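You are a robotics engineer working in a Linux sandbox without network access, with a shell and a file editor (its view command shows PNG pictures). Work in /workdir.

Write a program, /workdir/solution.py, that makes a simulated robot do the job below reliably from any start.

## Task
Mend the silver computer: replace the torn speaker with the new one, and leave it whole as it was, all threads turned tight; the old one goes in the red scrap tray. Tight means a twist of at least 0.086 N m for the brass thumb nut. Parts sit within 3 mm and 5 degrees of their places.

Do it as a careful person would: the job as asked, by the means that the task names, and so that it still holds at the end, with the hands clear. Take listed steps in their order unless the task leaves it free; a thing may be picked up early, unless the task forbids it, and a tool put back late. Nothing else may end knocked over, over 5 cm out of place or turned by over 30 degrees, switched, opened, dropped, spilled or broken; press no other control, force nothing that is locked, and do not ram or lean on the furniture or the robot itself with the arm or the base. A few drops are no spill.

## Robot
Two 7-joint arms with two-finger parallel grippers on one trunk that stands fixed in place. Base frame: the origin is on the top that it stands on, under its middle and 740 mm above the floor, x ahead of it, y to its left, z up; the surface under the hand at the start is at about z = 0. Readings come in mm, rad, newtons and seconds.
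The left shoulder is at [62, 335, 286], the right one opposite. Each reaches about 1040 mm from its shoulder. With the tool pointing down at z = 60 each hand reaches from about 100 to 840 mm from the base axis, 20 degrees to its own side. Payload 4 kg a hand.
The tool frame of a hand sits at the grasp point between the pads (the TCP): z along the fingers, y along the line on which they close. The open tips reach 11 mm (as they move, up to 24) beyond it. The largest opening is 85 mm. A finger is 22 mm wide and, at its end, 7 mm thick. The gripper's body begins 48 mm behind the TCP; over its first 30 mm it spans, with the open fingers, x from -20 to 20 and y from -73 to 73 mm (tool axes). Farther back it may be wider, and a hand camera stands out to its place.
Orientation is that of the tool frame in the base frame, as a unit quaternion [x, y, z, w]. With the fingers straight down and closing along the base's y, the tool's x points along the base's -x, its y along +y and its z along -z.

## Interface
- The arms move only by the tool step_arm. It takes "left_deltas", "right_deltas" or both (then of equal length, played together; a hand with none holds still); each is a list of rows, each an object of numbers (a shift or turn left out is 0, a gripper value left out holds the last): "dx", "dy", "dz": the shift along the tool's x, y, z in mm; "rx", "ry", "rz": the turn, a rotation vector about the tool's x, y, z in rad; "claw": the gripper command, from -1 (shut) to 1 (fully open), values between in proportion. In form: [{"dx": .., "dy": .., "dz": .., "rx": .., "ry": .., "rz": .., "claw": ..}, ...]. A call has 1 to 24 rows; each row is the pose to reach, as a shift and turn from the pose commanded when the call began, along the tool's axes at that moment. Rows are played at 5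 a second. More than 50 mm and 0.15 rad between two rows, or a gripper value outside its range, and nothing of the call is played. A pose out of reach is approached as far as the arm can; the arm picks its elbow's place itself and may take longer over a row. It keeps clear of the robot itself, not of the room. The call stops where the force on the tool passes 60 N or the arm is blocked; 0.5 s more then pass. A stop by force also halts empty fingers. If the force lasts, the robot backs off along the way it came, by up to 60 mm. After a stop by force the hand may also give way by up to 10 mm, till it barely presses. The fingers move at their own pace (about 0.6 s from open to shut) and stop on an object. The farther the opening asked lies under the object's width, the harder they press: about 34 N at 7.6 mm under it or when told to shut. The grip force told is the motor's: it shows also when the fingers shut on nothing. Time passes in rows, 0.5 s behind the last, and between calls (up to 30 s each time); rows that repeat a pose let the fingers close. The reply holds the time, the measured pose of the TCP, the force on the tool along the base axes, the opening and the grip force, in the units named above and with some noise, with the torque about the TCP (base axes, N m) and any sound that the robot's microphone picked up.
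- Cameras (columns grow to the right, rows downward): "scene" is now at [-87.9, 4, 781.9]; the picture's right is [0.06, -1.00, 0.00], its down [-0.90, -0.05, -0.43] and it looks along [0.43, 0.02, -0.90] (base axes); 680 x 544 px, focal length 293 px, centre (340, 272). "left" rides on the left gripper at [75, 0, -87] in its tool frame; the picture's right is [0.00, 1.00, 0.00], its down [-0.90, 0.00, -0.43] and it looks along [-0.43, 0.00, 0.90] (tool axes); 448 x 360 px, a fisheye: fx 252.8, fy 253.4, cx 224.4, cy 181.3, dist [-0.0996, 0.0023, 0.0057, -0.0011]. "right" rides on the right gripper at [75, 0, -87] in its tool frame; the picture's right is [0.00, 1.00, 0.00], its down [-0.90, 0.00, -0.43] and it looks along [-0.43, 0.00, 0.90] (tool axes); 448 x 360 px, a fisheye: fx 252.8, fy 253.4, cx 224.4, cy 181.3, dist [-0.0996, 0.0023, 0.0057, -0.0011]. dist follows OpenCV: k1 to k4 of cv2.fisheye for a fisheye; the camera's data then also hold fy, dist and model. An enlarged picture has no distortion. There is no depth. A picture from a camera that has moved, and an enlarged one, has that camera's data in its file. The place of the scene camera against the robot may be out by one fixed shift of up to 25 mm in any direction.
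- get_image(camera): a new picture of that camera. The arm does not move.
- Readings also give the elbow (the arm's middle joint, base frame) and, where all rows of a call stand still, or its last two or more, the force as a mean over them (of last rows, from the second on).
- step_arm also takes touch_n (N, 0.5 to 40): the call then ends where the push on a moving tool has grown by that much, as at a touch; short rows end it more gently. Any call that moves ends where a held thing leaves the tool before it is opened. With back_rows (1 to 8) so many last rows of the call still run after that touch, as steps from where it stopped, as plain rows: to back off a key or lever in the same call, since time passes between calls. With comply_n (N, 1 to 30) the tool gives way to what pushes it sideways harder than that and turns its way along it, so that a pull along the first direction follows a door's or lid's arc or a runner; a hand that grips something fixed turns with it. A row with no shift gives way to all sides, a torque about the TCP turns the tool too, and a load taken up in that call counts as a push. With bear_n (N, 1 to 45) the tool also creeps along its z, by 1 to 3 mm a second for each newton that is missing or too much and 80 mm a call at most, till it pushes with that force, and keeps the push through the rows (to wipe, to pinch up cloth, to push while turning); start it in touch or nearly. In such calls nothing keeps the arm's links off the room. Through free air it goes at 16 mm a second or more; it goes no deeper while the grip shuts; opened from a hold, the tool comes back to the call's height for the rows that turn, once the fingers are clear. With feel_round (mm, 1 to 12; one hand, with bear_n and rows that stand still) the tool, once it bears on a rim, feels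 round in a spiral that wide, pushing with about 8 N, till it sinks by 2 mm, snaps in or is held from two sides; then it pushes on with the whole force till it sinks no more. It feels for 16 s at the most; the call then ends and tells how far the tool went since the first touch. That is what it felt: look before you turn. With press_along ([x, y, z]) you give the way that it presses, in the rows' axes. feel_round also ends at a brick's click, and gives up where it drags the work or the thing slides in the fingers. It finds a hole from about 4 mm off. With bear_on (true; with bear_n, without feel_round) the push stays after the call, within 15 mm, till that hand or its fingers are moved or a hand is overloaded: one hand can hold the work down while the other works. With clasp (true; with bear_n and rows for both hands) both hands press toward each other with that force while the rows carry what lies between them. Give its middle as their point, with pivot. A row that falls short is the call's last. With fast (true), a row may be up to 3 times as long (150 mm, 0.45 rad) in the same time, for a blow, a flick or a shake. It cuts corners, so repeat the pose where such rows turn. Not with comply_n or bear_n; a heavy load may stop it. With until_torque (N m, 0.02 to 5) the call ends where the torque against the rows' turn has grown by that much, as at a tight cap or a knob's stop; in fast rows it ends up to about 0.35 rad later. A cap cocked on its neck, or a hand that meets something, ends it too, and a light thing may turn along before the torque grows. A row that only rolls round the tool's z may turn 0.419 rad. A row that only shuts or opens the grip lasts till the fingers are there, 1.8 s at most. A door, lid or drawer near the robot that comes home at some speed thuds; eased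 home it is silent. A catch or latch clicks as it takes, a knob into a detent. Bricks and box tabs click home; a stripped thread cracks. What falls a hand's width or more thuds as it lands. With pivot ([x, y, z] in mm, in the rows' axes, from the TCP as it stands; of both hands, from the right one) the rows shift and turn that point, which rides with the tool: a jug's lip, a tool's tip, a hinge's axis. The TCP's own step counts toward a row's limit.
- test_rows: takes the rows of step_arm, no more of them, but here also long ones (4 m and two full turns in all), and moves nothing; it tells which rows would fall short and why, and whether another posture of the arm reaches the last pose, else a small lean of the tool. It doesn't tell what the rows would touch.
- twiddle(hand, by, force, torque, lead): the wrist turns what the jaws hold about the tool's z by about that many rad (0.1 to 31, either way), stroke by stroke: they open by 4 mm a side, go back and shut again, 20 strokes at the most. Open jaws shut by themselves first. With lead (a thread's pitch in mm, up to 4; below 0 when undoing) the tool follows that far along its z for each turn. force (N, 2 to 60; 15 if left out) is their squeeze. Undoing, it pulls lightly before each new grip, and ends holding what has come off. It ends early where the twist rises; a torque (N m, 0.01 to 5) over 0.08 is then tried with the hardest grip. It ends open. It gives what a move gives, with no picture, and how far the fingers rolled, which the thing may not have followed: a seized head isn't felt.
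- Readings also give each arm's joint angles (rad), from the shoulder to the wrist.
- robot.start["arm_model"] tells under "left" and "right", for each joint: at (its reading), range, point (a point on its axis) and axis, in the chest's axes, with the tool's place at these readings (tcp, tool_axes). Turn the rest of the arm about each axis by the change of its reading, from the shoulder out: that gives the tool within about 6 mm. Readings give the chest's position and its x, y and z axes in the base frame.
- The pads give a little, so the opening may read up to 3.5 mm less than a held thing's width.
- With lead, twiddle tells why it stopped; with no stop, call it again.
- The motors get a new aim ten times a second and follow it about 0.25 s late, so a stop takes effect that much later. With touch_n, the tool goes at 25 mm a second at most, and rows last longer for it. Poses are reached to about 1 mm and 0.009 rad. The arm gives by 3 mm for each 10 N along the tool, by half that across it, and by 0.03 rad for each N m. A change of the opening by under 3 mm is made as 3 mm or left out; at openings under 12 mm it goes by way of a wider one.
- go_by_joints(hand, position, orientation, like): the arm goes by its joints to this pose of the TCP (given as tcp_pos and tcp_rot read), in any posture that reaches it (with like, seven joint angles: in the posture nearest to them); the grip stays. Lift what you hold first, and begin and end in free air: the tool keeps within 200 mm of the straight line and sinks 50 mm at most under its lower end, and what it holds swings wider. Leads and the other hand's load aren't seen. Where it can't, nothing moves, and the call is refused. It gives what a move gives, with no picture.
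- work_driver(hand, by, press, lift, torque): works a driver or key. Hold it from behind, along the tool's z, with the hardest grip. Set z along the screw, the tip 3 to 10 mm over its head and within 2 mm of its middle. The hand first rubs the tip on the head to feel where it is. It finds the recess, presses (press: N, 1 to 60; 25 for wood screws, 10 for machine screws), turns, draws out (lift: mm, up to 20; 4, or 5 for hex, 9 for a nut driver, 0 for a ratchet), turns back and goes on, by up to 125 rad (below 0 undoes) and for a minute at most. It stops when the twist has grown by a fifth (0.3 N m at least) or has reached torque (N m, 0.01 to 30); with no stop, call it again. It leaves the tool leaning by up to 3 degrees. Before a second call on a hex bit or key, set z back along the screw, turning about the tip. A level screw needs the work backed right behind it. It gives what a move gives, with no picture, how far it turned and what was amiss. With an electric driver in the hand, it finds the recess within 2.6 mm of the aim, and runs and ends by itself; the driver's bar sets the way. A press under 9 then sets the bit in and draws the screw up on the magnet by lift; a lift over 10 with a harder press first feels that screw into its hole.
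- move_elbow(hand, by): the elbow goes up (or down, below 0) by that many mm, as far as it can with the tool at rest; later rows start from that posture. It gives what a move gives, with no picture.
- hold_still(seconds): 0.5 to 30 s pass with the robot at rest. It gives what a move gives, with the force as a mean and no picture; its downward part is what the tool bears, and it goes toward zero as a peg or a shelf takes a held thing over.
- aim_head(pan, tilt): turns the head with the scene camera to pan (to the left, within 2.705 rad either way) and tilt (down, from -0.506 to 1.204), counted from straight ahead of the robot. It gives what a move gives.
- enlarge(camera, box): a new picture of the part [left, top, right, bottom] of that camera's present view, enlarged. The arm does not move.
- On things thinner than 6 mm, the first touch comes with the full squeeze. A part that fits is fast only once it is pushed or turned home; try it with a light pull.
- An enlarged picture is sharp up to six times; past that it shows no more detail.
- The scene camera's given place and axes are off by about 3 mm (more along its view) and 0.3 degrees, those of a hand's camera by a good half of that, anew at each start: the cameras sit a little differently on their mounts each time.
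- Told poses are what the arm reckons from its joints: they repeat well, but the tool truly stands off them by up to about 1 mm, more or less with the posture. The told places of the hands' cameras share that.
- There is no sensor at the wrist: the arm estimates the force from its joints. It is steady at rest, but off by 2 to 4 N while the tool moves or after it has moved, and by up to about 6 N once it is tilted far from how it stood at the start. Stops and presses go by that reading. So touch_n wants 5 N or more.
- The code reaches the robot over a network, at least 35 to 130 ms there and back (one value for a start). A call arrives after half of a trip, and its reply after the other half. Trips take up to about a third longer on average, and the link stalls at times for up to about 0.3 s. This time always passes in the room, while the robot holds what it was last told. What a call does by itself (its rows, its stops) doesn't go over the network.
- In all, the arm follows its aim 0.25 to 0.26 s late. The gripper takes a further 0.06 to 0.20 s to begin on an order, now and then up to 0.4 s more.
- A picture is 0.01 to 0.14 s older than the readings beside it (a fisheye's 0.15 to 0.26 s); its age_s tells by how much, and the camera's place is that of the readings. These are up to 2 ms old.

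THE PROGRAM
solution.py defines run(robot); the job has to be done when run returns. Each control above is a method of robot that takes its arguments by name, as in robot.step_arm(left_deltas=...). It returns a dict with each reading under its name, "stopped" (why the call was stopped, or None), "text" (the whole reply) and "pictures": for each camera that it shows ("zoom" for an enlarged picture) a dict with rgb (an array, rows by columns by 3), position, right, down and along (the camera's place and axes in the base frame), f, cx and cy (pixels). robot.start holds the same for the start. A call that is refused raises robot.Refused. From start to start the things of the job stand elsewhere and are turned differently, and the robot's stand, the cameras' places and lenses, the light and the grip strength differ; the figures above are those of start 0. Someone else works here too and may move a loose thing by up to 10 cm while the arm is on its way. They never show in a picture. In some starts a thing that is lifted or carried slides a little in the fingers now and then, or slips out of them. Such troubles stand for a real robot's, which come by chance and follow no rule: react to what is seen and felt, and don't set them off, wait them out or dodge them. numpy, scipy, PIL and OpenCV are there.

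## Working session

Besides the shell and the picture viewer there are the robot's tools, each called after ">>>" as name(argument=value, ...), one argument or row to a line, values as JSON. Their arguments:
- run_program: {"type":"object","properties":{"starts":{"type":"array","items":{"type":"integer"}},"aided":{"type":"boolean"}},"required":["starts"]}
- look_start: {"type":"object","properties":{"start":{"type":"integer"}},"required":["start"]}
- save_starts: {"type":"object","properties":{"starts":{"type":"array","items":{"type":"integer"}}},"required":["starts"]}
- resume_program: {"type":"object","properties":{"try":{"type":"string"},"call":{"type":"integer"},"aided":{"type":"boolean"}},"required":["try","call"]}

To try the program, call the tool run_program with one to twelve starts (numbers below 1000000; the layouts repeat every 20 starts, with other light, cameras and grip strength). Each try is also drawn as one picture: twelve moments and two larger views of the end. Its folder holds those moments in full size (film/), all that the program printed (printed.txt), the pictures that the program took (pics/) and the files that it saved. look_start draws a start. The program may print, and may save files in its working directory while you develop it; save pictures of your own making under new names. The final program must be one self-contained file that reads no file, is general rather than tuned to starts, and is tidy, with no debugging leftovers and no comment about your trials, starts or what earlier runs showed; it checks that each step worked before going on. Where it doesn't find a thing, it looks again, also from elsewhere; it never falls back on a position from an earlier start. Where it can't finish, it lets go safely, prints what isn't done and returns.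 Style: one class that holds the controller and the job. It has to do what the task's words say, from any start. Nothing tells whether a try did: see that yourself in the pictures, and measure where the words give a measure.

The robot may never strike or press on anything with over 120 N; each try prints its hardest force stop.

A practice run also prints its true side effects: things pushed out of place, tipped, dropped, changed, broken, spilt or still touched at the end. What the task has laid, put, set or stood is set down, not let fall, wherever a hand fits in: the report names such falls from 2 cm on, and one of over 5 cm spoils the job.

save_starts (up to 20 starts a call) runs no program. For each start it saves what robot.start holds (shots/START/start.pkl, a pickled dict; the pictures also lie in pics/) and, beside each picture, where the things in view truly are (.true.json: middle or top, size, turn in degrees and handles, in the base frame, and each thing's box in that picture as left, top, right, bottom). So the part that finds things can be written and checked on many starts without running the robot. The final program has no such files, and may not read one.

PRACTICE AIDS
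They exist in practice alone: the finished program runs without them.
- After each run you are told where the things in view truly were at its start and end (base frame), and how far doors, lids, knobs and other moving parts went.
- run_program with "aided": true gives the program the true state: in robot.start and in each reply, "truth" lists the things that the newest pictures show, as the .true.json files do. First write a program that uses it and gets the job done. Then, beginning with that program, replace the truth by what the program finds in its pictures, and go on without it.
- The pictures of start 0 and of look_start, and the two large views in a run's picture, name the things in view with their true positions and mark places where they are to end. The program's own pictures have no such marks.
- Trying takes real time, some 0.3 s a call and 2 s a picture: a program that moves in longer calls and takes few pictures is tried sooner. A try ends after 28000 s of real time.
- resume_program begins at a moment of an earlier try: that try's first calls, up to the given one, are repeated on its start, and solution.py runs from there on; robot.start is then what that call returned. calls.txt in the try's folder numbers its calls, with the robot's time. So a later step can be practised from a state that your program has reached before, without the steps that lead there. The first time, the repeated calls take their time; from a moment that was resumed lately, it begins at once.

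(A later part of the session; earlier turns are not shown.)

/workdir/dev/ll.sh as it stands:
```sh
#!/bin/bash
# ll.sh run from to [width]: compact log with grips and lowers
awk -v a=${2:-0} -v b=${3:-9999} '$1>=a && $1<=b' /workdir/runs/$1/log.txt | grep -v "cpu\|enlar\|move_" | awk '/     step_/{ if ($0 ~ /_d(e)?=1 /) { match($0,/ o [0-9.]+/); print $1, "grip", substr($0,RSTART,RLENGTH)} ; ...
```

>>> run_program(
  starts=[160,162,163,165,168,169,171,174],
  aided=true,
)

```text
start 160: the program crashed; ended at 681 s after 259 calls; force stops 0; side effects: none; picture: runs/040_start160/film.png
truly, at the start (base frame, mm): new speaker middle [220.0, -143.0, 14.0], turned -144.0 degrees; speaker bracket middle [251.0, 130.0, 30.0], turned -90.0 degrees; brass thumb nut middle [203.0, 130.0, 33.0], turned -90.0 degrees; brass thumb nut middle [299.0, 130.0, 33.0], turned -90.0 degrees; green speaker guard middle [266.0, 61.0, 23.0], turned -90.0 degrees; white speaker link middle [287.0, 183.0, 30.0], turned -90.0 degrees; torn speaker middle [253.0, 115.0, 20.0], turned -90.0 degrees; red scrap tray top [436.0, -141.0, 12.0], turned -90.0 degrees; silver computer middle [309.0, 189.0, 22.0], turned -90.0 degrees; repair work board middle [351.0, 159.0, 4.0], turned -90.0 degrees; speaker leaflet middle [630.0, 207.0, 133.0], turned -89.0 degrees; red scrap tray middle [436.0, -141.0, 18.0], turned -90.0 degrees
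truly, at the end (base frame, mm): new speaker middle [220.0, -143.0, 14.0], turned -144.0 degrees; speaker bracket middle [423.0, -83.0, 17.0], turned 141.0 degrees; brass thumb nut middle [452.0, -346.0, 5.0], turned -156.0 degrees; brass thumb nut middle [452.0, -301.0, 5.0], turned -157.0 degrees; green speaker guard middle [577.0, -349.0, 6.0], turned -90.0 degrees; white speaker link middle [507.0, -300.0, 4.0], turned -90.0 degrees; torn speaker middle [253.0, 115.0, 20.0], turned -90.0 degrees; red scrap tray top [436.0, -141.0, 12.0], turned -90.0 degrees; red scrap tray middle [436.0, -141.0, 18.0], turned -90.0 degrees; repair work board middle [351.0, 159.0, 4.0], turned -90.0 degrees; purple cloth middle [375.0, 710.0, 14.0], its own corners [[257.0, 761.0, 12.0], [280.0, 652.0, 1.0], [426.0, 612.0, 1.0], [464.0, 821.0, 1.0]], 34% lying open; speaker leaflet middle [630.0, 207.0, 133.0], turned -89.0 degrees; silver computer middle [309.0, 189.0, 22.0], turned -90.0 degrees

Trouble: the fingers did not close on the bracket.
Trouble: the bracket was dropped on purpose.
Trouble: the fingers did not close on the bracket.
Traceback (most recent call last):
  File "solution.py", line 1481, in run
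    if STOP=='exp': exp(d)
                    ~~~^^^
  File "solution.py", line 1494, in exp
    go(d.fit,d.bracket); go(d.take_off,d.bracket)
    ~~^^^^^^^^^^^^^^^^^
  File "solution.py", line 1490, in go
    if not d.attempt(step,*a): raise SystemExit
           ~~~~~~~~~^^^^^^^^^
  File "solution.py", line 1477, in attempt
    return super().attempt(wrapped,*a)
           ~~~~~~~~~~~~~~~^^^^^^^^^^^^
  File "solution.py", line 1365, in attempt
    step(*arguments)
    ~~~~^^^^^^^^^^^^
  File "solution.py", line 1475, in wrapped
    try: step(*b)
         ~~~~^^^^
  File "solution.py", line 1322, in fit
    goal = self.present(part)
  File "solution.py", line 1213, in present
    self.fetch(part)
    ~~~~~~~~~~^^^^^^
  File "solution.py", line 1104, in fetch
    goal, misses = self.reach_for(part)
                   ~~~~~~~~~~~~~~^^^^^^
  File "solution.py", line 1084, in reach_for
    goal = self.hover(part, part.hold.pose, part.hold.opening)
  File "solution.py", line 951, in hover
    self.travel(at_height(goal(), max(HOVER, goal()[2, 3] + 18)), opening)
    ~~~~~~~~~~~^^^^^^^^^^^^^^^^^^^^^^^^^^^^^^^^^^^^^^^^^^^^^^^^^^^^^^^^^^^
  File "solution.py", line 728, in travel
    self.glide(leg, opening)
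    ~~~~~~~~~~^^^^^^^^^^^^^^
  File "solution.py", line 744, in glide
    if self.follow(poses + [goal] * 2, opening):
       ~~~~~~~~~~~^^^^^^^^^^^^^^^^^^^^^^^^^^^^^
  File "solution.py", line 1470, in follow
    return super().follow(poses,opening,**o)
           ~~~~~~~~~~~~~~^^^^^^^^^^^^^^^^^^^
  File "solution.py", line 681, in follow
    stopped = self.play(rows, piece[-1], **options)
  File "solution.py", line 658, in play
    stopped = self.call('step_arm', **{self.hand + '_deltas': rows}, **options)['stopped'] or ''
              ~~~~~~~~~^^^^^^^^^^^^^^^^^^^^^^^^^^^^^^^^^^^^^^^^^^^^^^^^^^^^^^^^
  File "solution.py", line 1413, in call
    if s.n>2500 or time.time()-s.t0>LIMIT: raise SystemError('budget used up')
                                           ^^^^^^^^^^^^^^^^^^^^^^^^^^^^^^^^^^^
SystemError: budget used up

start 162: the program crashed; ended at 721 s after 294 calls; force stops 0; side effects: none; picture: runs/040_start162/film.png
truly, at the start (base frame, mm): new speaker middle [240.0, -178.0, 14.0], turned 48.0 degrees; speaker bracket middle [251.0, 130.0, 30.0], turned -90.0 degrees; brass thumb nut middle [203.0, 130.0, 33.0], turned -90.0 degrees; brass thumb nut middle [299.0, 130.0, 33.0], turned -90.0 degrees; green speaker guard middle [266.0, 61.0, 23.0], turned -90.0 degrees; white speaker link middle [287.0, 183.0, 30.0], turned -90.0 degrees; torn speaker middle [253.0, 115.0, 20.0], turned -90.0 degrees; red scrap tray top [436.0, -141.0, 12.0], turned -90.0 degrees; red scrap tray middle [436.0, -141.0, 18.0], turned -90.0 degrees; silver computer middle [309.0, 189.0, 22.0], turned -90.0 degrees; speaker leaflet middle [625.0, 197.0, 133.0], turned -89.0 degrees; repair work board middle [351.0, 159.0, 4.0], turned -90.0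 degrees
truly, at the end (base frame, mm): new speaker middle [240.0, -178.0, 14.0], turned 48.0 degrees; speaker bracket middle [318.0, 44.0, 31.0], turned -90.0 degrees; brass thumb nut middle [451.0, -347.0, 5.0], turned -157.0 degrees; brass thumb nut middle [452.0, -301.0, 5.0], turned -158.0 degrees; green speaker guard middle [576.0, -349.0, 6.0], turned -90.0 degrees; white speaker link middle [506.0, -301.0, 4.0], turned -90.0 degrees; torn speaker middle [253.0, 114.0, 20.0], turned -90.0 degrees; red scrap tray top [436.0, -141.0, 12.0], turned -90.0 degrees; repair work board middle [351.0, 159.0, 4.0], turned -90.0 degrees; silver computer middle [309.0, 189.0, 22.0], turned -90.0 degrees; red scrap tray middle [436.0, -141.0, 18.0], turned -90.0 degrees; speaker leaflet middle [625.0, 197.0, 133.0], turned -89.0 degrees; purple cloth middle [375.0, 710.0, 14.0], its own corners [[257.0, 761.0, 12.0], [280.0, 652.0, 1.0], [426.0, 612.0, 1.0], [464.0, 821.0, 1.0]], 34% lying open
: the bracket was dropped on purpose.
Trouble: the bracket was dropped on purpose.
Trouble: the bracket was dropped on purpose.
Traceback (most recent call last):
  File "solution.py", line 1481, in run
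    if STOP=='exp': exp(d)
                    ~~~^^^
  File "solution.py", line 1495, in exp
    go(d.fit,d.bracket); go(d.clear_hands); print('finished',d.drops)
    ~~^^^^^^^^^^^^^^^^^
  File "solution.py", line 1490, in go
    if not d.attempt(step,*a): raise SystemExit
           ~~~~~~~~~^^^^^^^^^
  File "solution.py", line 1477, in attempt
    return super().attempt(wrapped,*a)
           ~~~~~~~~~~~~~~~^^^^^^^^^^^^
  File "solution.py", line 1365, in attempt
    step(*arguments)
    ~~~~^^^^^^^^^^^^
  File "solution.py", line 1475, in wrapped
    try: step(*b)
         ~~~~^^^^
  File "solution.py", line 1322, in fit
    goal = self.present(part)
  File "solution.py", line 1213, in present
    self.fetch(part)
    ~~~~~~~~~~^^^^^^
  File "solution.py", line 1104, in fetch
    goal, misses = self.reach_for(part)
                   ~~~~~~~~~~~~~~^^^^^^
  File "solution.py", line 1084, in reach_for
    goal = self.hover(part, part.hold.pose, part.hold.opening)
  File "solution.py", line 951, in hover
    self.travel(at_height(goal(), max(HOVER, goal()[2, 3] + 18)), opening)
    ~~~~~~~~~~~^^^^^^^^^^^^^^^^^^^^^^^^^^^^^^^^^^^^^^^^^^^^^^^^^^^^^^^^^^^
  File "solution.py", line 728, in travel
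    self.glide(leg, opening)
    ~~~~~~~~~~^^^^^^^^^^^^^^
  File "solution.py", line 744, in glide
    if self.follow(poses + [goal] * 2, opening):
       ~~~~~~~~~~~^^^^^^^^^^^^^^^^^^^^^^^^^^^^^
  File "solution.py", line 1470, in follow
    return super().follow(poses,opening,**o)
           ~~~~~~~~~~~~~~^^^^^^^^^^^^^^^^^^^
  File "solution.py", line 681, in follow
    stopped = self.play(rows, piece[-1], **options)
  File "solution.py", line 658, in play
    stopped = self.call('step_arm', **{self.hand + '_deltas': rows}, **options)['stopped'] or ''
              ~~~~~~~~~^^^^^^^^^^^^^^^^^^^^^^^^^^^^^^^^^^^^^^^^^^^^^^^^^^^^^^^^
  File "solution.py", line 1413, in call
    if s.n>2500 or time.time()-s.t0>LIMIT: raise SystemError('budget used up')
                                           ^^^^^^^^^^^^^^^^^^^^^^^^^^^^^^^^^^^
SystemError: budget used up

start 163: the program crashed; ended at 657 s after 250 calls; force stops 0; side effects: none; picture: runs/040_start163/film.png
truly, at the start (base frame, mm): new speaker middle [212.0, -72.0, 14.0], turned -125.0 degrees; speaker bracket middle [251.0, 180.0, 30.0], turned -90.0 degrees; brass thumb nut middle [203.0, 180.0, 33.0], turned -90.0 degrees; brass thumb nut middle [299.0, 180.0, 33.0], turned -90.0 degrees; green speaker guard middle [266.0, 111.0, 23.0], turned -90.0 degrees; white speaker link middle [287.0, 233.0, 30.0], turned -90.0 degrees; torn speaker middle [253.0, 165.0, 20.0], turned -90.0 degrees; red scrap tray top [436.0, -91.0, 12.0], turned -90.0 degrees; red scrap tray middle [436.0, -91.0, 18.0], turned -90.0 degrees; speaker leaflet middle [629.0, 231.0, 133.0], turned -90.0 degrees; repair work board middle [351.0, 209.0, 4.0], turned -90.0 degrees; silver computer middle [309.0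, 239.0, 22.0], turned -90.0 degrees
truly, at the end (base frame, mm): new speaker middle [213.0, -72.0, 14.0], turned -125.0 degrees; speaker bracket middle [274.0, 156.0, 30.0], turned -92.0 degrees; brass thumb nut middle [453.0, -298.0, 5.0], turned -157.0 degrees; brass thumb nut middle [453.0, -252.0, 5.0], turned -157.0 degrees; green speaker guard middle [577.0, -300.0, 6.0], turned -90.0 degrees; white speaker link middle [507.0, -252.0, 4.0], turned -90.0 degrees; torn speaker middle [253.0, 165.0, 20.0], turned -90.0 degrees; red scrap tray top [436.0, -94.0, 12.0], turned -90.0 degrees; repair work board middle [351.0, 209.0, 4.0], turned -90.0 degrees; silver computer middle [309.0, 239.0, 22.0], turned -90.0 degrees; red scrap tray middle [436.0, -94.0, 18.0], turned -90.0 degrees; speaker leaflet middle [629.0, 231.0, 133.0], turned -90.0 degrees; purple cloth middle [375.0, 760.0, 14.0], its own corners [[258.0, 811.0, 12.0], [280.0, 701.0, 1.0], [426.0, 662.0, 1.0], [464.0, 871.0, 1.0]], 34% lying open
 the bracket had to be dragged first.
Trouble: the bracket was dropped on purpose.
Trouble: the bracket was dropped on purpose.
Traceback (most recent call last):
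  File "solution.py", line 1481, in run
    if STOP=='exp': exp(d)
                    ~~~^^^
  File "solution.py", line 1495, in exp
    go(d.fit,d.bracket); go(d.clear_hands); print('finished',d.drops)
    ~~^^^^^^^^^^^^^^^^^
  File "solution.py", line 1490, in go
    if not d.attempt(step,*a): raise SystemExit
           ~~~~~~~~~^^^^^^^^^
  File "solution.py", line 1477, in attempt
    return super().attempt(wrapped,*a)
           ~~~~~~~~~~~~~~~^^^^^^^^^^^^
  File "solution.py", line 1365, in attempt
    step(*arguments)
    ~~~~^^^^^^^^^^^^
  File "solution.py", line 1475, in wrapped
    try: step(*b)
         ~~~~^^^^
  File "solution.py", line 1322, in fit
    goal = self.present(part)
  File "solution.py", line 1213, in present
    self.fetch(part)
    ~~~~~~~~~~^^^^^^
  File "solution.py", line 1104, in fetch
    goal, misses = self.reach_for(part)
                   ~~~~~~~~~~~~~~^^^^^^
  File "solution.py", line 1084, in reach_for
    goal = self.hover(part, part.hold.pose, part.hold.opening)
  File "solution.py", line 951, in hover
    self.travel(at_height(goal(), max(HOVER, goal()[2, 3] + 18)), opening)
    ~~~~~~~~~~~^^^^^^^^^^^^^^^^^^^^^^^^^^^^^^^^^^^^^^^^^^^^^^^^^^^^^^^^^^^
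  File "solution.py", line 728, in travel
    self.glide(leg, opening)
    ~~~~~~~~~~^^^^^^^^^^^^^^
  File "solution.py", line 744, in glide
    if self.follow(poses + [goal] * 2, opening):
       ~~~~~~~~~~~^^^^^^^^^^^^^^^^^^^^^^^^^^^^^
  File "solution.py", line 1470, in follow
    return super().follow(poses,opening,**o)
           ~~~~~~~~~~~~~~^^^^^^^^^^^^^^^^^^^
  File "solution.py", line 681, in follow
    stopped = self.play(rows, piece[-1], **options)
  File "solution.py", line 658, in play
    stopped = self.call('step_arm', **{self.hand + '_deltas': rows}, **options)['stopped'] or ''
              ~~~~~~~~~^^^^^^^^^^^^^^^^^^^^^^^^^^^^^^^^^^^^^^^^^^^^^^^^^^^^^^^^
  File "solution.py", line 1413, in call
    if s.n>2500 or time.time()-s.t0>LIMIT: raise SystemError('budget used up')
                                           ^^^^^^^^^^^^^^^^^^^^^^^^^^^^^^^^^^^
SystemError: budget used up

start 165: the program crashed; ended at 671 s after 251 calls; force stops 0; side effects: none; picture: runs/040_start165/film.png
truly, at the start (base frame, mm): new speaker middle [249.0, -177.0, 14.0], turned -71.0 degrees; speaker bracket middle [251.0, 80.0, 30.0], turned -90.0 degrees; brass thumb nut middle [203.0, 80.0, 33.0], turned -90.0 degrees; brass thumb nut middle [299.0, 80.0, 33.0], turned -90.0 degrees; green speaker guard middle [266.0, 11.0, 23.0], turned -90.0 degrees; white speaker link middle [287.0, 133.0, 30.0], turned -90.0 degrees; torn speaker middle [253.0, 65.0, 20.0], turned -90.0 degrees; red scrap tray top [436.0, -191.0, 12.0], turned -90.0 degrees; red scrap tray middle [436.0, -191.0, 18.0], turned -90.0 degrees; silver computer middle [309.0, 139.0, 22.0], turned -90.0 degrees; speaker leaflet middle [623.0, 106.0, 133.0], turned -90.0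 degrees; repair work board middle [351.0, 109.0, 4.0], turned -90.0 degrees
truly, at the end (base frame, mm): new speaker middle [249.0, -177.0, 14.0], turned -71.0 degrees; speaker bracket middle [567.0, -289.0, 5.0], turned -118.0 degrees; brass thumb nut middle [452.0, -397.0, 5.0], turned -157.0 degrees; brass thumb nut middle [452.0, -352.0, 5.0], turned -157.0 degrees; green speaker guard middle [577.0, -399.0, 6.0], turned -90.0 degrees; white speaker link middle [507.0, -351.0, 4.0], turned -90.0 degrees; torn speaker middle [253.0, 65.0, 20.0], turned -90.0 degrees; red scrap tray top [436.0, -191.0, 12.0], turned -90.0 degrees; red scrap tray middle [436.0, -191.0, 18.0], turned -90.0 degrees; purple cloth middle [375.0, 660.0, 14.0], its own corners [[257.0, 711.0, 12.0], [280.0, 602.0, 1.0], [426.0, 562.0, 1.0], [464.0, 771.0, 1.0]], 34% lying open
s dropped on purpose.
Trouble: the bracket is not where it was.
Trouble: the bracket was dropped on purpose.
Trouble: the bracket was dropped on purpose.
Trouble: the bracket was dropped on purpose.
Traceback (most recent call last):
  File "solution.py", line 1481, in run
    if STOP=='exp': exp(d)
                    ~~~^^^
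  File "solution.py", line 1492, in exp
    for p in d.covers[::-1]: go(d.take_off,p)
                             ~~^^^^^^^^^^^^^^
  File "solution.py", line 1490, in go
    if not d.attempt(step,*a): raise SystemExit
           ~~~~~~~~~^^^^^^^^^
  File "solution.py", line 1477, in attempt
    return super().attempt(wrapped,*a)
           ~~~~~~~~~~~~~~~^^^^^^^^^^^^
  File "solution.py", line 1365, in attempt
    step(*arguments)
    ~~~~^^^^^^^^^^^^
  File "solution.py", line 1475, in wrapped
    try: step(*b)
         ~~~~^^^^
  File "solution.py", line 1294, in take_off
    self.fetch(part)
    ~~~~~~~~~~^^^^^^
  File "solution.py", line 1104, in fetch
    goal, misses = self.reach_for(part)
                   ~~~~~~~~~~~~~~^^^^^^
  File "solution.py", line 1084, in reach_for
    goal = self.hover(part, part.hold.pose, part.hold.opening)
  File "solution.py", line 951, in hover
    self.travel(at_height(goal(), max(HOVER, goal()[2, 3] + 18)), opening)
    ~~~~~~~~~~~^^^^^^^^^^^^^^^^^^^^^^^^^^^^^^^^^^^^^^^^^^^^^^^^^^^^^^^^^^^
  File "solution.py", line 728, in travel
    self.glide(leg, opening)
    ~~~~~~~~~~^^^^^^^^^^^^^^
  File "solution.py", line 744, in glide
    if self.follow(poses + [goal] * 2, opening):
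       ~~~~~~~~~~~^^^^^^^^^^^^^^^^^^^^^^^^^^^^^
  File "solution.py", line 1470, in follow
    return super().follow(poses,opening,**o)
           ~~~~~~~~~~~~~~^^^^^^^^^^^^^^^^^^^
  File "solution.py", line 681, in follow
    stopped = self.play(rows, piece[-1], **options)
  File "solution.py", line 658, in play
    stopped = self.call('step_arm', **{self.hand + '_deltas': rows}, **options)['stopped'] or ''
              ~~~~~~~~~^^^^^^^^^^^^^^^^^^^^^^^^^^^^^^^^^^^^^^^^^^^^^^^^^^^^^^^^
  File "solution.py", line 1413, in call
    if s.n>2500 or time.time()-s.t0>LIMIT: raise SystemError('budget used up')
                                           ^^^^^^^^^^^^^^^^^^^^^^^^^^^^^^^^^^^
SystemError: budget used up

start 168: the program crashed; ended at 674 s after 232 calls; force stops 0; side effects: sr bracket is still touched; picture: runs/040_start168/film.png
truly, at the start (base frame, mm): new speaker middle [241.0, -181.0, 14.0], turned -11.0 degrees; speaker bracket middle [251.0, 130.0, 30.0], turned -90.0 degrees; brass thumb nut middle [203.0, 130.0, 33.0], turned -90.0 degrees; brass thumb nut middle [299.0, 130.0, 33.0], turned -90.0 degrees; green speaker guard middle [266.0, 61.0, 23.0], turned -90.0 degrees; white speaker link middle [287.0, 183.0, 30.0], turned -90.0 degrees; torn speaker middle [253.0, 115.0, 20.0], turned -90.0 degrees; red scrap tray top [436.0, -141.0, 12.0], turned -90.0 degrees; red scrap tray middle [436.0, -141.0, 18.0], turned -90.0 degrees; speaker leaflet middle [617.0, 170.0, 133.0], turned -90.0 degrees; silver computer middle [309.0, 189.0, 22.0], turned -90.0 degrees; repair work board middle [351.0, 159.0, 4.0], turned -90.0 degrees
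truly, at the end (base frame, mm): new speaker middle [241.0, -181.0, 14.0], turned -11.0 degrees; speaker bracket middle [377.0, 2.0, 16.0], turned -90.0 degrees; brass thumb nut middle [449.0, -349.0, 5.0], turned -158.0 degrees; brass thumb nut middle [450.0, -303.0, 5.0], turned -157.0 degrees; green speaker guard middle [574.0, -351.0, 6.0], turned -90.0 degrees; white speaker link middle [504.0, -303.0, 4.0], turned -90.0 degrees; torn speaker middle [253.0, 115.0, 20.0], turned -90.0 degrees; red scrap tray top [436.0, -141.0, 12.0], turned -90.0 degrees; red scrap tray middle [436.0, -141.0, 18.0], turned -90.0 degrees; repair work board middle [351.0, 159.0, 4.0], turned -90.0 degrees; silver computer middle [309.0, 189.0, 22.0], turned -90.0 degrees; speaker leaflet middle [621.0, 170.0, 133.0], turned -89.0 degrees; purple cloth middle [375.0, 710.0, 14.0], its own corners [[257.0, 761.0, 12.0], [280.0, 652.0, 1.0], [426.0, 612.0, 1.0], [464.0, 821.0, 1.0]], 34% lying open
e: the fingers met something on the way to the bracket.
Trouble: the fingers did not close on the bracket.
Trouble: the bracket is not where it was.
Traceback (most recent call last):
  File "solution.py", line 1481, in run
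    if STOP=='exp': exp(d)
                    ~~~^^^
  File "solution.py", line 1492, in exp
    for p in d.covers[::-1]: go(d.take_off,p)
                             ~~^^^^^^^^^^^^^^
  File "solution.py", line 1490, in go
    if not d.attempt(step,*a): raise SystemExit
           ~~~~~~~~~^^^^^^^^^
  File "solution.py", line 1477, in attempt
    return super().attempt(wrapped,*a)
           ~~~~~~~~~~~~~~~^^^^^^^^^^^^
  File "solution.py", line 1365, in attempt
    step(*arguments)
    ~~~~^^^^^^^^^^^^
  File "solution.py", line 1475, in wrapped
    try: step(*b)
         ~~~~^^^^
  File "solution.py", line 1294, in take_off
    self.fetch(part)
    ~~~~~~~~~~^^^^^^
  File "solution.py", line 1104, in fetch
    goal, misses = self.reach_for(part)
                   ~~~~~~~~~~~~~~^^^^^^
  File "solution.py", line 1080, in reach_for
    self.push_over(part)
    ~~~~~~~~~~~~~~^^^^^^
  File "solution.py", line 1067, in push_over
    self.rise()
    ~~~~~~~~~^^
  File "solution.py", line 707, in rise
    if self.aim[2, 3] < HOVER - 3 and self.plumb(at_height(self.aim, HOVER), touch_n=15):
                                      ~~~~~~~~~~^^^^^^^^^^^^^^^^^^^^^^^^^^^^^^^^^^^^^^^^
  File "solution.py", line 698, in plumb
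    return self.follow([at_height(goal, z) for z in heights[1:]], **options)
           ~~~~~~~~~~~^^^^^^^^^^^^^^^^^^^^^^^^^^^^^^^^^^^^^^^^^^^^^^^^^^^^^^
  File "solution.py", line 1470, in follow
    return super().follow(poses,opening,**o)
           ~~~~~~~~~~~~~~^^^^^^^^^^^^^^^^^^^
  File "solution.py", line 681, in follow
    stopped = self.play(rows, piece[-1], **options)
  File "solution.py", line 658, in play
    stopped = self.call('step_arm', **{self.hand + '_deltas': rows}, **options)['stopped'] or ''
              ~~~~~~~~~^^^^^^^^^^^^^^^^^^^^^^^^^^^^^^^^^^^^^^^^^^^^^^^^^^^^^^^^
  File "solution.py", line 1413, in call
    if s.n>2500 or time.time()-s.t0>LIMIT: raise SystemError('budget used up')
                                           ^^^^^^^^^^^^^^^^^^^^^^^^^^^^^^^^^^^
SystemError: budget used up

start 169: the program crashed; ended at 729 s after 279 calls; force stops 0; side effects: none; picture: runs/040_start169/film.png
truly, at the start (base frame, mm): new speaker middle [267.0, -129.0, 14.0], turned -99.0 degrees; speaker bracket middle [251.0, 130.0, 30.0], turned -90.0 degrees; brass thumb nut middle [203.0, 130.0, 33.0], turned -90.0 degrees; brass thumb nut middle [299.0, 130.0, 33.0], turned -90.0 degrees; green speaker guard middle [266.0, 61.0, 23.0], turned -90.0 degrees; white speaker link middle [287.0, 183.0, 30.0], turned -90.0 degrees; torn speaker middle [253.0, 115.0, 20.0], turned -90.0 degrees; red scrap tray top [436.0, -141.0, 12.0], turned -90.0 degrees; speaker leaflet middle [622.0, 167.0, 133.0], turned -90.0 degrees; red scrap tray middle [436.0, -141.0, 18.0], turned -90.0 degrees; silver computer middle [309.0, 189.0, 22.0], turned -90.0 degrees; repair work board middle [351.0, 159.0, 4.0], turned -90.0 degrees
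truly, at the end (base frame, mm): new speaker middle [267.0, -128.0, 14.0], turned -99.0 degrees; speaker bracket middle [533.0, -216.0, 20.0], turned -97.0 degrees; brass thumb nut middle [449.0, -348.0, 5.0], turned -157.0 degrees; brass thumb nut middle [450.0, -303.0, 5.0], turned -157.0 degrees; green speaker guard middle [574.0, -352.0, 6.0], turned -90.0 degrees; white speaker link middle [505.0, -302.0, 4.0], turned -90.0 degrees; torn speaker middle [252.0, 115.0, 20.0], turned -89.0 degrees; red scrap tray top [436.0, -141.0, 12.0], turned -90.0 degrees; red scrap tray middle [436.0, -141.0, 18.0], turned -90.0 degrees; purple cloth middle [375.0, 710.0, 14.0], its own corners [[257.0, 761.0, 12.0], [280.0, 652.0, 1.0], [426.0, 612.0, 1.0], [464.0, 821.0, 1.0]], 34% lying open
n purpose.
Trouble: the bracket had to be dragged first.
Trouble: the bracket had to be dragged first.
Trouble: the bracket was dropped on purpose.
Traceback (most recent call last):
  File "solution.py", line 1481, in run
    if STOP=='exp': exp(d)
                    ~~~^^^
  File "solution.py", line 1494, in exp
    go(d.fit,d.bracket); go(d.take_off,d.bracket)
    ~~^^^^^^^^^^^^^^^^^
  File "solution.py", line 1490, in go
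    if not d.attempt(step,*a): raise SystemExit
           ~~~~~~~~~^^^^^^^^^
  File "solution.py", line 1477, in attempt
    return super().attempt(wrapped,*a)
           ~~~~~~~~~~~~~~~^^^^^^^^^^^^
  File "solution.py", line 1365, in attempt
    step(*arguments)
    ~~~~^^^^^^^^^^^^
  File "solution.py", line 1475, in wrapped
    try: step(*b)
         ~~~~^^^^
  File "solution.py", line 1322, in fit
    goal = self.present(part)
  File "solution.py", line 1213, in present
    self.fetch(part)
    ~~~~~~~~~~^^^^^^
  File "solution.py", line 1104, in fetch
    goal, misses = self.reach_for(part)
                   ~~~~~~~~~~~~~~^^^^^^
  File "solution.py", line 1084, in reach_for
    goal = self.hover(part, part.hold.pose, part.hold.opening)
  File "solution.py", line 951, in hover
    self.travel(at_height(goal(), max(HOVER, goal()[2, 3] + 18)), opening)
    ~~~~~~~~~~~^^^^^^^^^^^^^^^^^^^^^^^^^^^^^^^^^^^^^^^^^^^^^^^^^^^^^^^^^^^
  File "solution.py", line 728, in travel
    self.glide(leg, opening)
    ~~~~~~~~~~^^^^^^^^^^^^^^
  File "solution.py", line 744, in glide
    if self.follow(poses + [goal] * 2, opening):
       ~~~~~~~~~~~^^^^^^^^^^^^^^^^^^^^^^^^^^^^^
  File "solution.py", line 1470, in follow
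    return super().follow(poses,opening,**o)
           ~~~~~~~~~~~~~~^^^^^^^^^^^^^^^^^^^
  File "solution.py", line 681, in follow
    stopped = self.play(rows, piece[-1], **options)
  File "solution.py", line 658, in play
    stopped = self.call('step_arm', **{self.hand + '_deltas': rows}, **options)['stopped'] or ''
              ~~~~~~~~~^^^^^^^^^^^^^^^^^^^^^^^^^^^^^^^^^^^^^^^^^^^^^^^^^^^^^^^^
  File "solution.py", line 1413, in call
    if s.n>2500 or time.time()-s.t0>LIMIT: raise SystemError('budget used up')
                                           ^^^^^^^^^^^^^^^^^^^^^^^^^^^^^^^^^^^
SystemError: budget used up

start 171: the program crashed; ended at 657 s after 233 calls; force stops 0; side effects: none; picture: runs/040_start171/film.png
truly, at the start (base frame, mm): new speaker middle [213.0, -89.0, 14.0], turned -85.0 degrees; speaker bracket middle [201.0, 180.0, 30.0], turned -90.0 degrees; brass thumb nut middle [153.0, 180.0, 33.0], turned -90.0 degrees; brass thumb nut middle [249.0, 180.0, 33.0], turned -90.0 degrees; green speaker guard middle [216.0, 111.0, 23.0], turned -90.0 degrees; white speaker link middle [237.0, 233.0, 30.0], turned -90.0 degrees; torn speaker middle [203.0, 165.0, 20.0], turned -90.0 degrees; red scrap tray top [386.0, -91.0, 12.0], turned -90.0 degrees; red scrap tray middle [386.0, -91.0, 18.0], turned -90.0 degrees; speaker leaflet middle [570.0, 224.0, 133.0], turned -90.0 degrees; repair work board middle [301.0, 209.0, 4.0], turned -90.0 degrees; silver computer middle [259.0, 239.0, 22.0], turned -90.0 degrees
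truly, at the end (base frame, mm): new speaker middle [213.0, -89.0, 14.0], turned -85.0 degrees; speaker bracket middle [328.0, 45.0, 13.0], turned 94.0 degrees; brass thumb nut middle [400.0, -298.0, 5.0], turned -157.0 degrees; brass thumb nut middle [400.0, -252.0, 5.0], turned -157.0 degrees; green speaker guard middle [526.0, -300.0, 6.0], turned -90.0 degrees; white speaker link middle [455.0, -252.0, 4.0], turned -90.0 degrees; torn speaker middle [203.0, 165.0, 20.0], turned -90.0 degrees; red scrap tray top [386.0, -94.0, 12.0], turned -89.0 degrees; red scrap tray middle [386.0, -94.0, 18.0], turned -89.0 degrees; repair work board middle [301.0, 209.0, 4.0], turned -90.0 degrees; speaker leaflet middle [570.0, 224.0, 133.0], turned -90.0 degrees; silver computer middle [259.0, 239.0, 22.0], turned -90.0 degrees; purple cloth middle [325.0, 760.0, 14.0], its own corners [[208.0, 811.0, 12.0], [230.0, 701.0, 1.0], [376.0, 662.0, 1.0], [414.0, 871.0, 1.0]], 34% lying open
rouble: the bracket had to be dragged first.
Trouble: the bracket had to be dragged first.
Trouble: the fingers met something on the way to the bracket.
Trouble: the bracket had to be dragged first.
Traceback (most recent call last):
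  File "solution.py", line 1481, in run
    if STOP=='exp': exp(d)
                    ~~~^^^
  File "solution.py", line 1492, in exp
    for p in d.covers[::-1]: go(d.take_off,p)
                             ~~^^^^^^^^^^^^^^
  File "solution.py", line 1490, in go
    if not d.attempt(step,*a): raise SystemExit
           ~~~~~~~~~^^^^^^^^^
  File "solution.py", line 1477, in attempt
    return super().attempt(wrapped,*a)
           ~~~~~~~~~~~~~~~^^^^^^^^^^^^
  File "solution.py", line 1365, in attempt
    step(*arguments)
    ~~~~^^^^^^^^^^^^
  File "solution.py", line 1475, in wrapped
    try: step(*b)
         ~~~~^^^^
  File "solution.py", line 1294, in take_off
    self.fetch(part)
    ~~~~~~~~~~^^^^^^
  File "solution.py", line 1104, in fetch
    goal, misses = self.reach_for(part)
                   ~~~~~~~~~~~~~~^^^^^^
  File "solution.py", line 1084, in reach_for
    goal = self.hover(part, part.hold.pose, part.hold.opening)
  File "solution.py", line 951, in hover
    self.travel(at_height(goal(), max(HOVER, goal()[2, 3] + 18)), opening)
    ~~~~~~~~~~~^^^^^^^^^^^^^^^^^^^^^^^^^^^^^^^^^^^^^^^^^^^^^^^^^^^^^^^^^^^
  File "solution.py", line 728, in travel
    self.glide(leg, opening)
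    ~~~~~~~~~~^^^^^^^^^^^^^^
  File "solution.py", line 744, in glide
    if self.follow(poses + [goal] * 2, opening):
       ~~~~~~~~~~~^^^^^^^^^^^^^^^^^^^^^^^^^^^^^
  File "solution.py", line 1470, in follow
    return super().follow(poses,opening,**o)
           ~~~~~~~~~~~~~~^^^^^^^^^^^^^^^^^^^
  File "solution.py", line 681, in follow
    stopped = self.play(rows, piece[-1], **options)
  File "solution.py", line 658, in play
    stopped = self.call('step_arm', **{self.hand + '_deltas': rows}, **options)['stopped'] or ''
              ~~~~~~~~~^^^^^^^^^^^^^^^^^^^^^^^^^^^^^^^^^^^^^^^^^^^^^^^^^^^^^^^^
  File "solution.py", line 1413, in call
    if s.n>2500 or time.time()-s.t0>LIMIT: raise SystemError('budget used up')
                                           ^^^^^^^^^^^^^^^^^^^^^^^^^^^^^^^^^^^
SystemError: budget used up

start 174: the program crashed; ended at 662 s after 257 calls; force stops 0; side effects: none; picture: runs/040_start174/film.png
truly, at the start (base frame, mm): new speaker middle [227.0, -157.0, 14.0], turned -43.0 degrees; speaker bracket middle [251.0, 130.0, 30.0], turned -90.0 degrees; brass thumb nut middle [203.0, 130.0, 33.0], turned -90.0 degrees; brass thumb nut middle [299.0, 130.0, 33.0], turned -90.0 degrees; green speaker guard middle [266.0, 61.0, 23.0], turned -90.0 degrees; white speaker link middle [287.0, 183.0, 30.0], turned -90.0 degrees; torn speaker middle [253.0, 115.0, 20.0], turned -90.0 degrees; red scrap tray top [436.0, -141.0, 12.0], turned -90.0 degrees; speaker leaflet middle [620.0, 180.0, 133.0], turned -91.0 degrees; red scrap tray middle [436.0, -141.0, 18.0], turned -90.0 degrees; silver computer middle [309.0, 189.0, 22.0], turned -90.0 degrees; repair work board middle [351.0, 159.0, 4.0], turned -90.0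 degrees
truly, at the end (base frame, mm): new speaker middle [227.0, -156.0, 14.0], turned -43.0 degrees; speaker bracket middle [356.0, -3.0, 13.0], turned 87.0 degrees; brass thumb nut middle [451.0, -347.0, 5.0], turned -156.0 degrees; brass thumb nut middle [451.0, -300.0, 5.0], turned -156.0 degrees; green speaker guard middle [576.0, -349.0, 6.0], turned -90.0 degrees; white speaker link middle [506.0, -301.0, 4.0], turned -90.0 degrees; torn speaker middle [253.0, 115.0, 20.0], turned -90.0 degrees; red scrap tray top [436.0, -141.0, 12.0], turned -90.0 degrees; red scrap tray middle [436.0, -141.0, 18.0], turned -90.0 degrees; repair work board middle [351.0, 159.0, 4.0], turned -90.0 degrees; silver computer middle [309.0, 190.0, 22.0], turned -90.0 degrees; speaker leaflet middle [620.0, 180.0, 133.0], turned -91.0 degrees; purple cloth middle [375.0, 710.0, 14.0], its own corners [[257.0, 761.0, 12.0], [280.0, 652.0, 1.0], [426.0, 612.0, 1.0], [464.0, 821.0, 1.0]], 34% lying open
ingers met something on the way to the bracket.
Trouble: the bracket had to be dragged first.
Trouble: the bracket had to be dragged first.
Trouble: the fingers did not close on the bracket.
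Traceback (most recent call last):
  File "solution.py", line 1481, in run
    if STOP=='exp': exp(d)
                    ~~~^^^
  File "solution.py", line 1494, in exp
    go(d.fit,d.bracket); go(d.take_off,d.bracket)
                         ~~^^^^^^^^^^^^^^^^^^^^^^
  File "solution.py", line 1490, in go
    if not d.attempt(step,*a): raise SystemExit
           ~~~~~~~~~^^^^^^^^^
  File "solution.py", line 1477, in attempt
    return super().attempt(wrapped,*a)
           ~~~~~~~~~~~~~~~^^^^^^^^^^^^
  File "solution.py", line 1365, in attempt
    step(*arguments)
    ~~~~^^^^^^^^^^^^
  File "solution.py", line 1475, in wrapped
    try: step(*b)
         ~~~~^^^^
  File "solution.py", line 1294, in take_off
    self.fetch(part)
    ~~~~~~~~~~^^^^^^
  File "solution.py", line 1104, in fetch
    goal, misses = self.reach_for(part)
                   ~~~~~~~~~~~~~~^^^^^^
  File "solution.py", line 1084, in reach_for
    goal = self.hover(part, part.hold.pose, part.hold.opening)
  File "solution.py", line 951, in hover
    self.travel(at_height(goal(), max(HOVER, goal()[2, 3] + 18)), opening)
    ~~~~~~~~~~~^^^^^^^^^^^^^^^^^^^^^^^^^^^^^^^^^^^^^^^^^^^^^^^^^^^^^^^^^^^
  File "solution.py", line 728, in travel
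    self.glide(leg, opening)
    ~~~~~~~~~~^^^^^^^^^^^^^^
  File "solution.py", line 744, in glide
    if self.follow(poses + [goal] * 2, opening):
       ~~~~~~~~~~~^^^^^^^^^^^^^^^^^^^^^^^^^^^^^
  File "solution.py", line 1470, in follow
    return super().follow(poses,opening,**o)
           ~~~~~~~~~~~~~~^^^^^^^^^^^^^^^^^^^
  File "solution.py", line 681, in follow
    stopped = self.play(rows, piece[-1], **options)
  File "solution.py", line 658, in play
    stopped = self.call('step_arm', **{self.hand + '_deltas': rows}, **options)['stopped'] or ''
              ~~~~~~~~~^^^^^^^^^^^^^^^^^^^^^^^^^^^^^^^^^^^^^^^^^^^^^^^^^^^^^^^^
  File "solution.py", line 1413, in call
    if s.n>2500 or time.time()-s.t0>LIMIT: raise SystemError('budget used up')
                                           ^^^^^^^^^^^^^^^^^^^^^^^^^^^^^^^^^^^
SystemError: budget used up
```

```bash
cd /workdir; sed -i "s/raise SystemError('budget used up')/print('budget used up'); raise SystemExit/" dev/dbg.py; cat > dev/lb.sh <<'E'
#!/bin/bash
# lb.sh run from: short log of the recoveries
dev/ll.sh $1 ${2:-0} 9999 200 | grep -v "scrap tray\|computer\|in hand\|grip  o\|load \|^[0-9]* .*nut\|guard\|link" | sed 's/ bracket//; s/right //; s/misses/m/; s/ERR/E/; s/lower gap/gap/; s/ off \[.*//; s/(.the //; s/\.\([0-9]\)\([,) ]\)/\2/g' | grep -v "on purpose" | cut -c1-120
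E
chmod +x dev/lb.sh; for s in 168 171 174; do echo "## $s"; n=$(grep -m1 DROP runs/040_start$s/log.txt | awk '{print $1}'); dev/lb.sh 040_start$s $n; done
```

```text
## 168
174 DROP (380,-27,73 y179 t0)
180 v25 sight TOPPLED (520,16,0 y89 t0) 1.00 0.77 T(377,-1) tilt 95 E 143 17 -10 -90.2
182   gap 36.6
182 !!!!! had to be tipped onto its feet')
186 v27 sight UPTURNED (373,8,2 y0 t5) 1.00 0.63 T(377,-1) tilt 95 E -3 8 -7 0.1
186   hold (15,0,27 y-180 t17) 12 m 0 crowd 0
190 v28 spot UPTURNED (374,7,2 y-0 t5) 1.00 0.72 T(377,-1) tilt 95 E -2 7 -7 -0.1
191   gap 22.6
191 !!!!! fingers met something on the way to the')
198 v30 sight (371,6,15 y-0 t5) 1.00 0.66 T(377,-1) tilt 95 E -5 6 5 -0.5
198   hold (0,0,26 y-180 t0) 12 m 0 crowd 0
200 v31 spot (373,6,12 y-0 t5) 1.00 0.73 T(377,-1) tilt 95 E -3 7 1 -0.1
203   gap 11.0
206 !!!!! fingers did not close on the')
214 v33 sight UPTURNED (432,77,10 y-90 t12) 0.82 0.71 T(377,-1) tilt 95 E 55 78 -0 89.4
214   hold (0,0,26 y0 t0) 12 m 0 crowd 0
218 v34 spot UPTURNED NOT FOUND T(377,-1) tilt 95 E 55 78 -0 89.4
218 !!!!! is not where it was')
224 v36 sight UPTURNED NOT FOUND T(377,-1) tilt 95 E 55 78 -0 89.4
228 v38 sight TOPPLED (381,-0,8 y0 t0) 1.00 0.93 T(377,-1) tilt 95 E 4 0 -2 -179.8
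231   gap 0.3
233 !!!!! SystemError('budget used up')
## 171
162 DROP (331,22,73 y180 t0)
168 v22 sight UPTURNED (328,45,8 y5 t0) 1.00 0.83 T(328,46) tilt 180 E 0 -0 -0 0.2
168   hold (0,0,26 y-180 t0) 12 m 0 crowd 12
170 v23 spot UPTURNED (328,45,8 y5 t0) 1.00 0.82 T(328,46) tilt 180 E 0 -0 -0 0.1
170   DRAG [ -0. -18.]
173   gap 1.7
175 !!!!! had to be dragged first')
179 v25 sight UPTURNED (328,45,8 y5 t0) 1.00 0.88 T(328,45) tilt 180 E 0 0 -0 0.1
179   hold (-3,-0,26 y-180 t0) 12 m 1 crowd 12
181 v26 spot UPTURNED (327,45,8 y5 t0) 1.00 0.81 T(328,45) tilt 180 E -0 0 -0 0.2
182   gap 16.6
182 !!!!! fingers met something on the way to the')
190 v28 sight UPTURNED (328,45,8 y5 t0) 1.00 0.88 T(328,45) tilt 180 E 0 -0 -0 0.1
190   hold (-14,0,26 y-180 t0) 12 m 2 crowd 12
192 v29 spot UPTURNED (328,45,8 y5 t0) 1.00 0.83 T(328,45) tilt 180 E -0 0 -0 0.1
192   DRAG [ -0. -18.]
195   gap 1.5
197 !!!!! had to be dragged first')
201 v31 sight (327,44,8 y6 t0) 1.00 0.66 T(328,45) tilt 180 E -0 -0 -0 1.1
201   hold (0,0,26 y-180 t0) 12 m 0 crowd 12
203 v32 spot (327,45,8 y4 t0) 1.00 0.64 T(328,45) tilt 180 E -0 0 -0 -0.5
203   DRAG [ -7. -17.]
206   gap 0.1
208 !!!!! had to be dragged first')
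212 v34 sight UPTURNED (328,44,8 y4 t0) 1.00 0.92 T(328,45) tilt 180 E 0 -0 -0 -0.1
212   hold (14,0,26 y-180 t0) 12 m 3 crowd 12
214 v35 spot UPTURNED (327,45,8 y5 t0) 1.00 0.77 T(328,45) tilt 180 E -0 0 -0 -0.0
215   gap 16.5
215 !!!!! fingers met something on the way to the')
220 v37 sight UPTURNED (327,44,8 y4 t0) 1.00 0.85 T(328,45) tilt 180 E -0 -0 -0 -0.1
220   hold (8,0,29 y-180 t17) 12 m 4 crowd 12
224 v38 spot UPTURNED (327,45,8 y4 t0) 1.00 0.78 T(328,45) tilt 180 E -0 0 -0 -0.2
224   DRAG [ -0. -18.]
227   gap 1.7
229 !!!!! had to be dragged first')
233 v40 sight (327,44,12 y4 t0) 1.00 0.87 T(328,45) tilt 180 E -0 -0 4 0.5
233   hold (-17,-0,26 y-180 t0) 12 m 1 crowd 12
234 !!!!! SystemError('budget used up')
## 174
190 DROP (363,-3,72 y-179 t0)
196 v28 sight UPTURNED (356,-3,8 y-3 t0) 1.00 0.75 T(356,-3) tilt 180 E 0 -0 -0 0.0
196   hold (15,0,27 y-180 t17) 12 m 0 crowd 12
200 v29 spot UPTURNED (355,-2,7 y-3 t0) 1.00 0.78 T(356,-3) tilt 180 E -0 0 -0 -0.1
200   DRAG [ -8. -19.]
203   gap 1.4
205 !!!!! had to be dragged first')
209 v31 sight UPTURNED (356,-3,8 y-3 t0) 1.00 0.77 T(356,-3) tilt 180 E 0 -0 -0 -0.0
209   hold (0,0,26 y-180 t0) 12 m 1 crowd 12
211 v32 spot UPTURNED (356,-2,8 y-3 t0) 1.00 0.74 T(356,-3) tilt 180 E 0 0 -0 0.0
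212   gap 14.9
212 !!!!! fingers met something on the way to the')
220 v34 sight (356,-3,12 y-3 t0) 1.00 0.88 T(356,-3) tilt 180 E 0 -0 3 0.0
220   hold (0,0,26 y-180 t0) 12 m 0 crowd 12
222 v35 spot (356,-2,13 y-3 t0) 1.00 0.89 T(356,-3) tilt 180 E 0 0 5 -0.0
222   DRAG [ -0. -18.]
225   gap -4.1
227 !!!!! had to be dragged first')
231 v37 sight UPTURNED (356,-3,8 y-2 t0) 1.00 0.76 T(356,-3) tilt 180 E 0 -0 -0 0.3
231   hold (-14,0,26 y-180 t0) 12 m 2 crowd 12
233 v38 spot UPTURNED (356,-3,8 y-3 t0) 1.00 0.86 T(356,-3) tilt 180 E 0 -0 -0 0.0
233   DRAG [ -8. -19.]
236   gap 1.3
238 !!!!! had to be dragged first')
242 v40 sight (356,-3,12 y-2 t0) 1.00 0.83 T(356,-3) tilt 180 E 0 -0 4 0.3
242   hold (-14,0,26 y-180 t0) 12 m 1 crowd 12
244 v41 spot (356,-2,14 y-3 t0) 1.00 0.92 T(356,-3) tilt 180 E 0 0 5 0.0
246   gap 9.1
249 !!!!! fingers did not close on the')
257 v43 sight UPTURNED (356,-3,8 y-2 t0) 1.00 0.75 T(356,-3) tilt 180 E 0 -0 -0 0.2
257   hold (14,0,26 y-180 t0) 12 m 3 crowd 12
258 !!!!! SystemError('budget used up')
```

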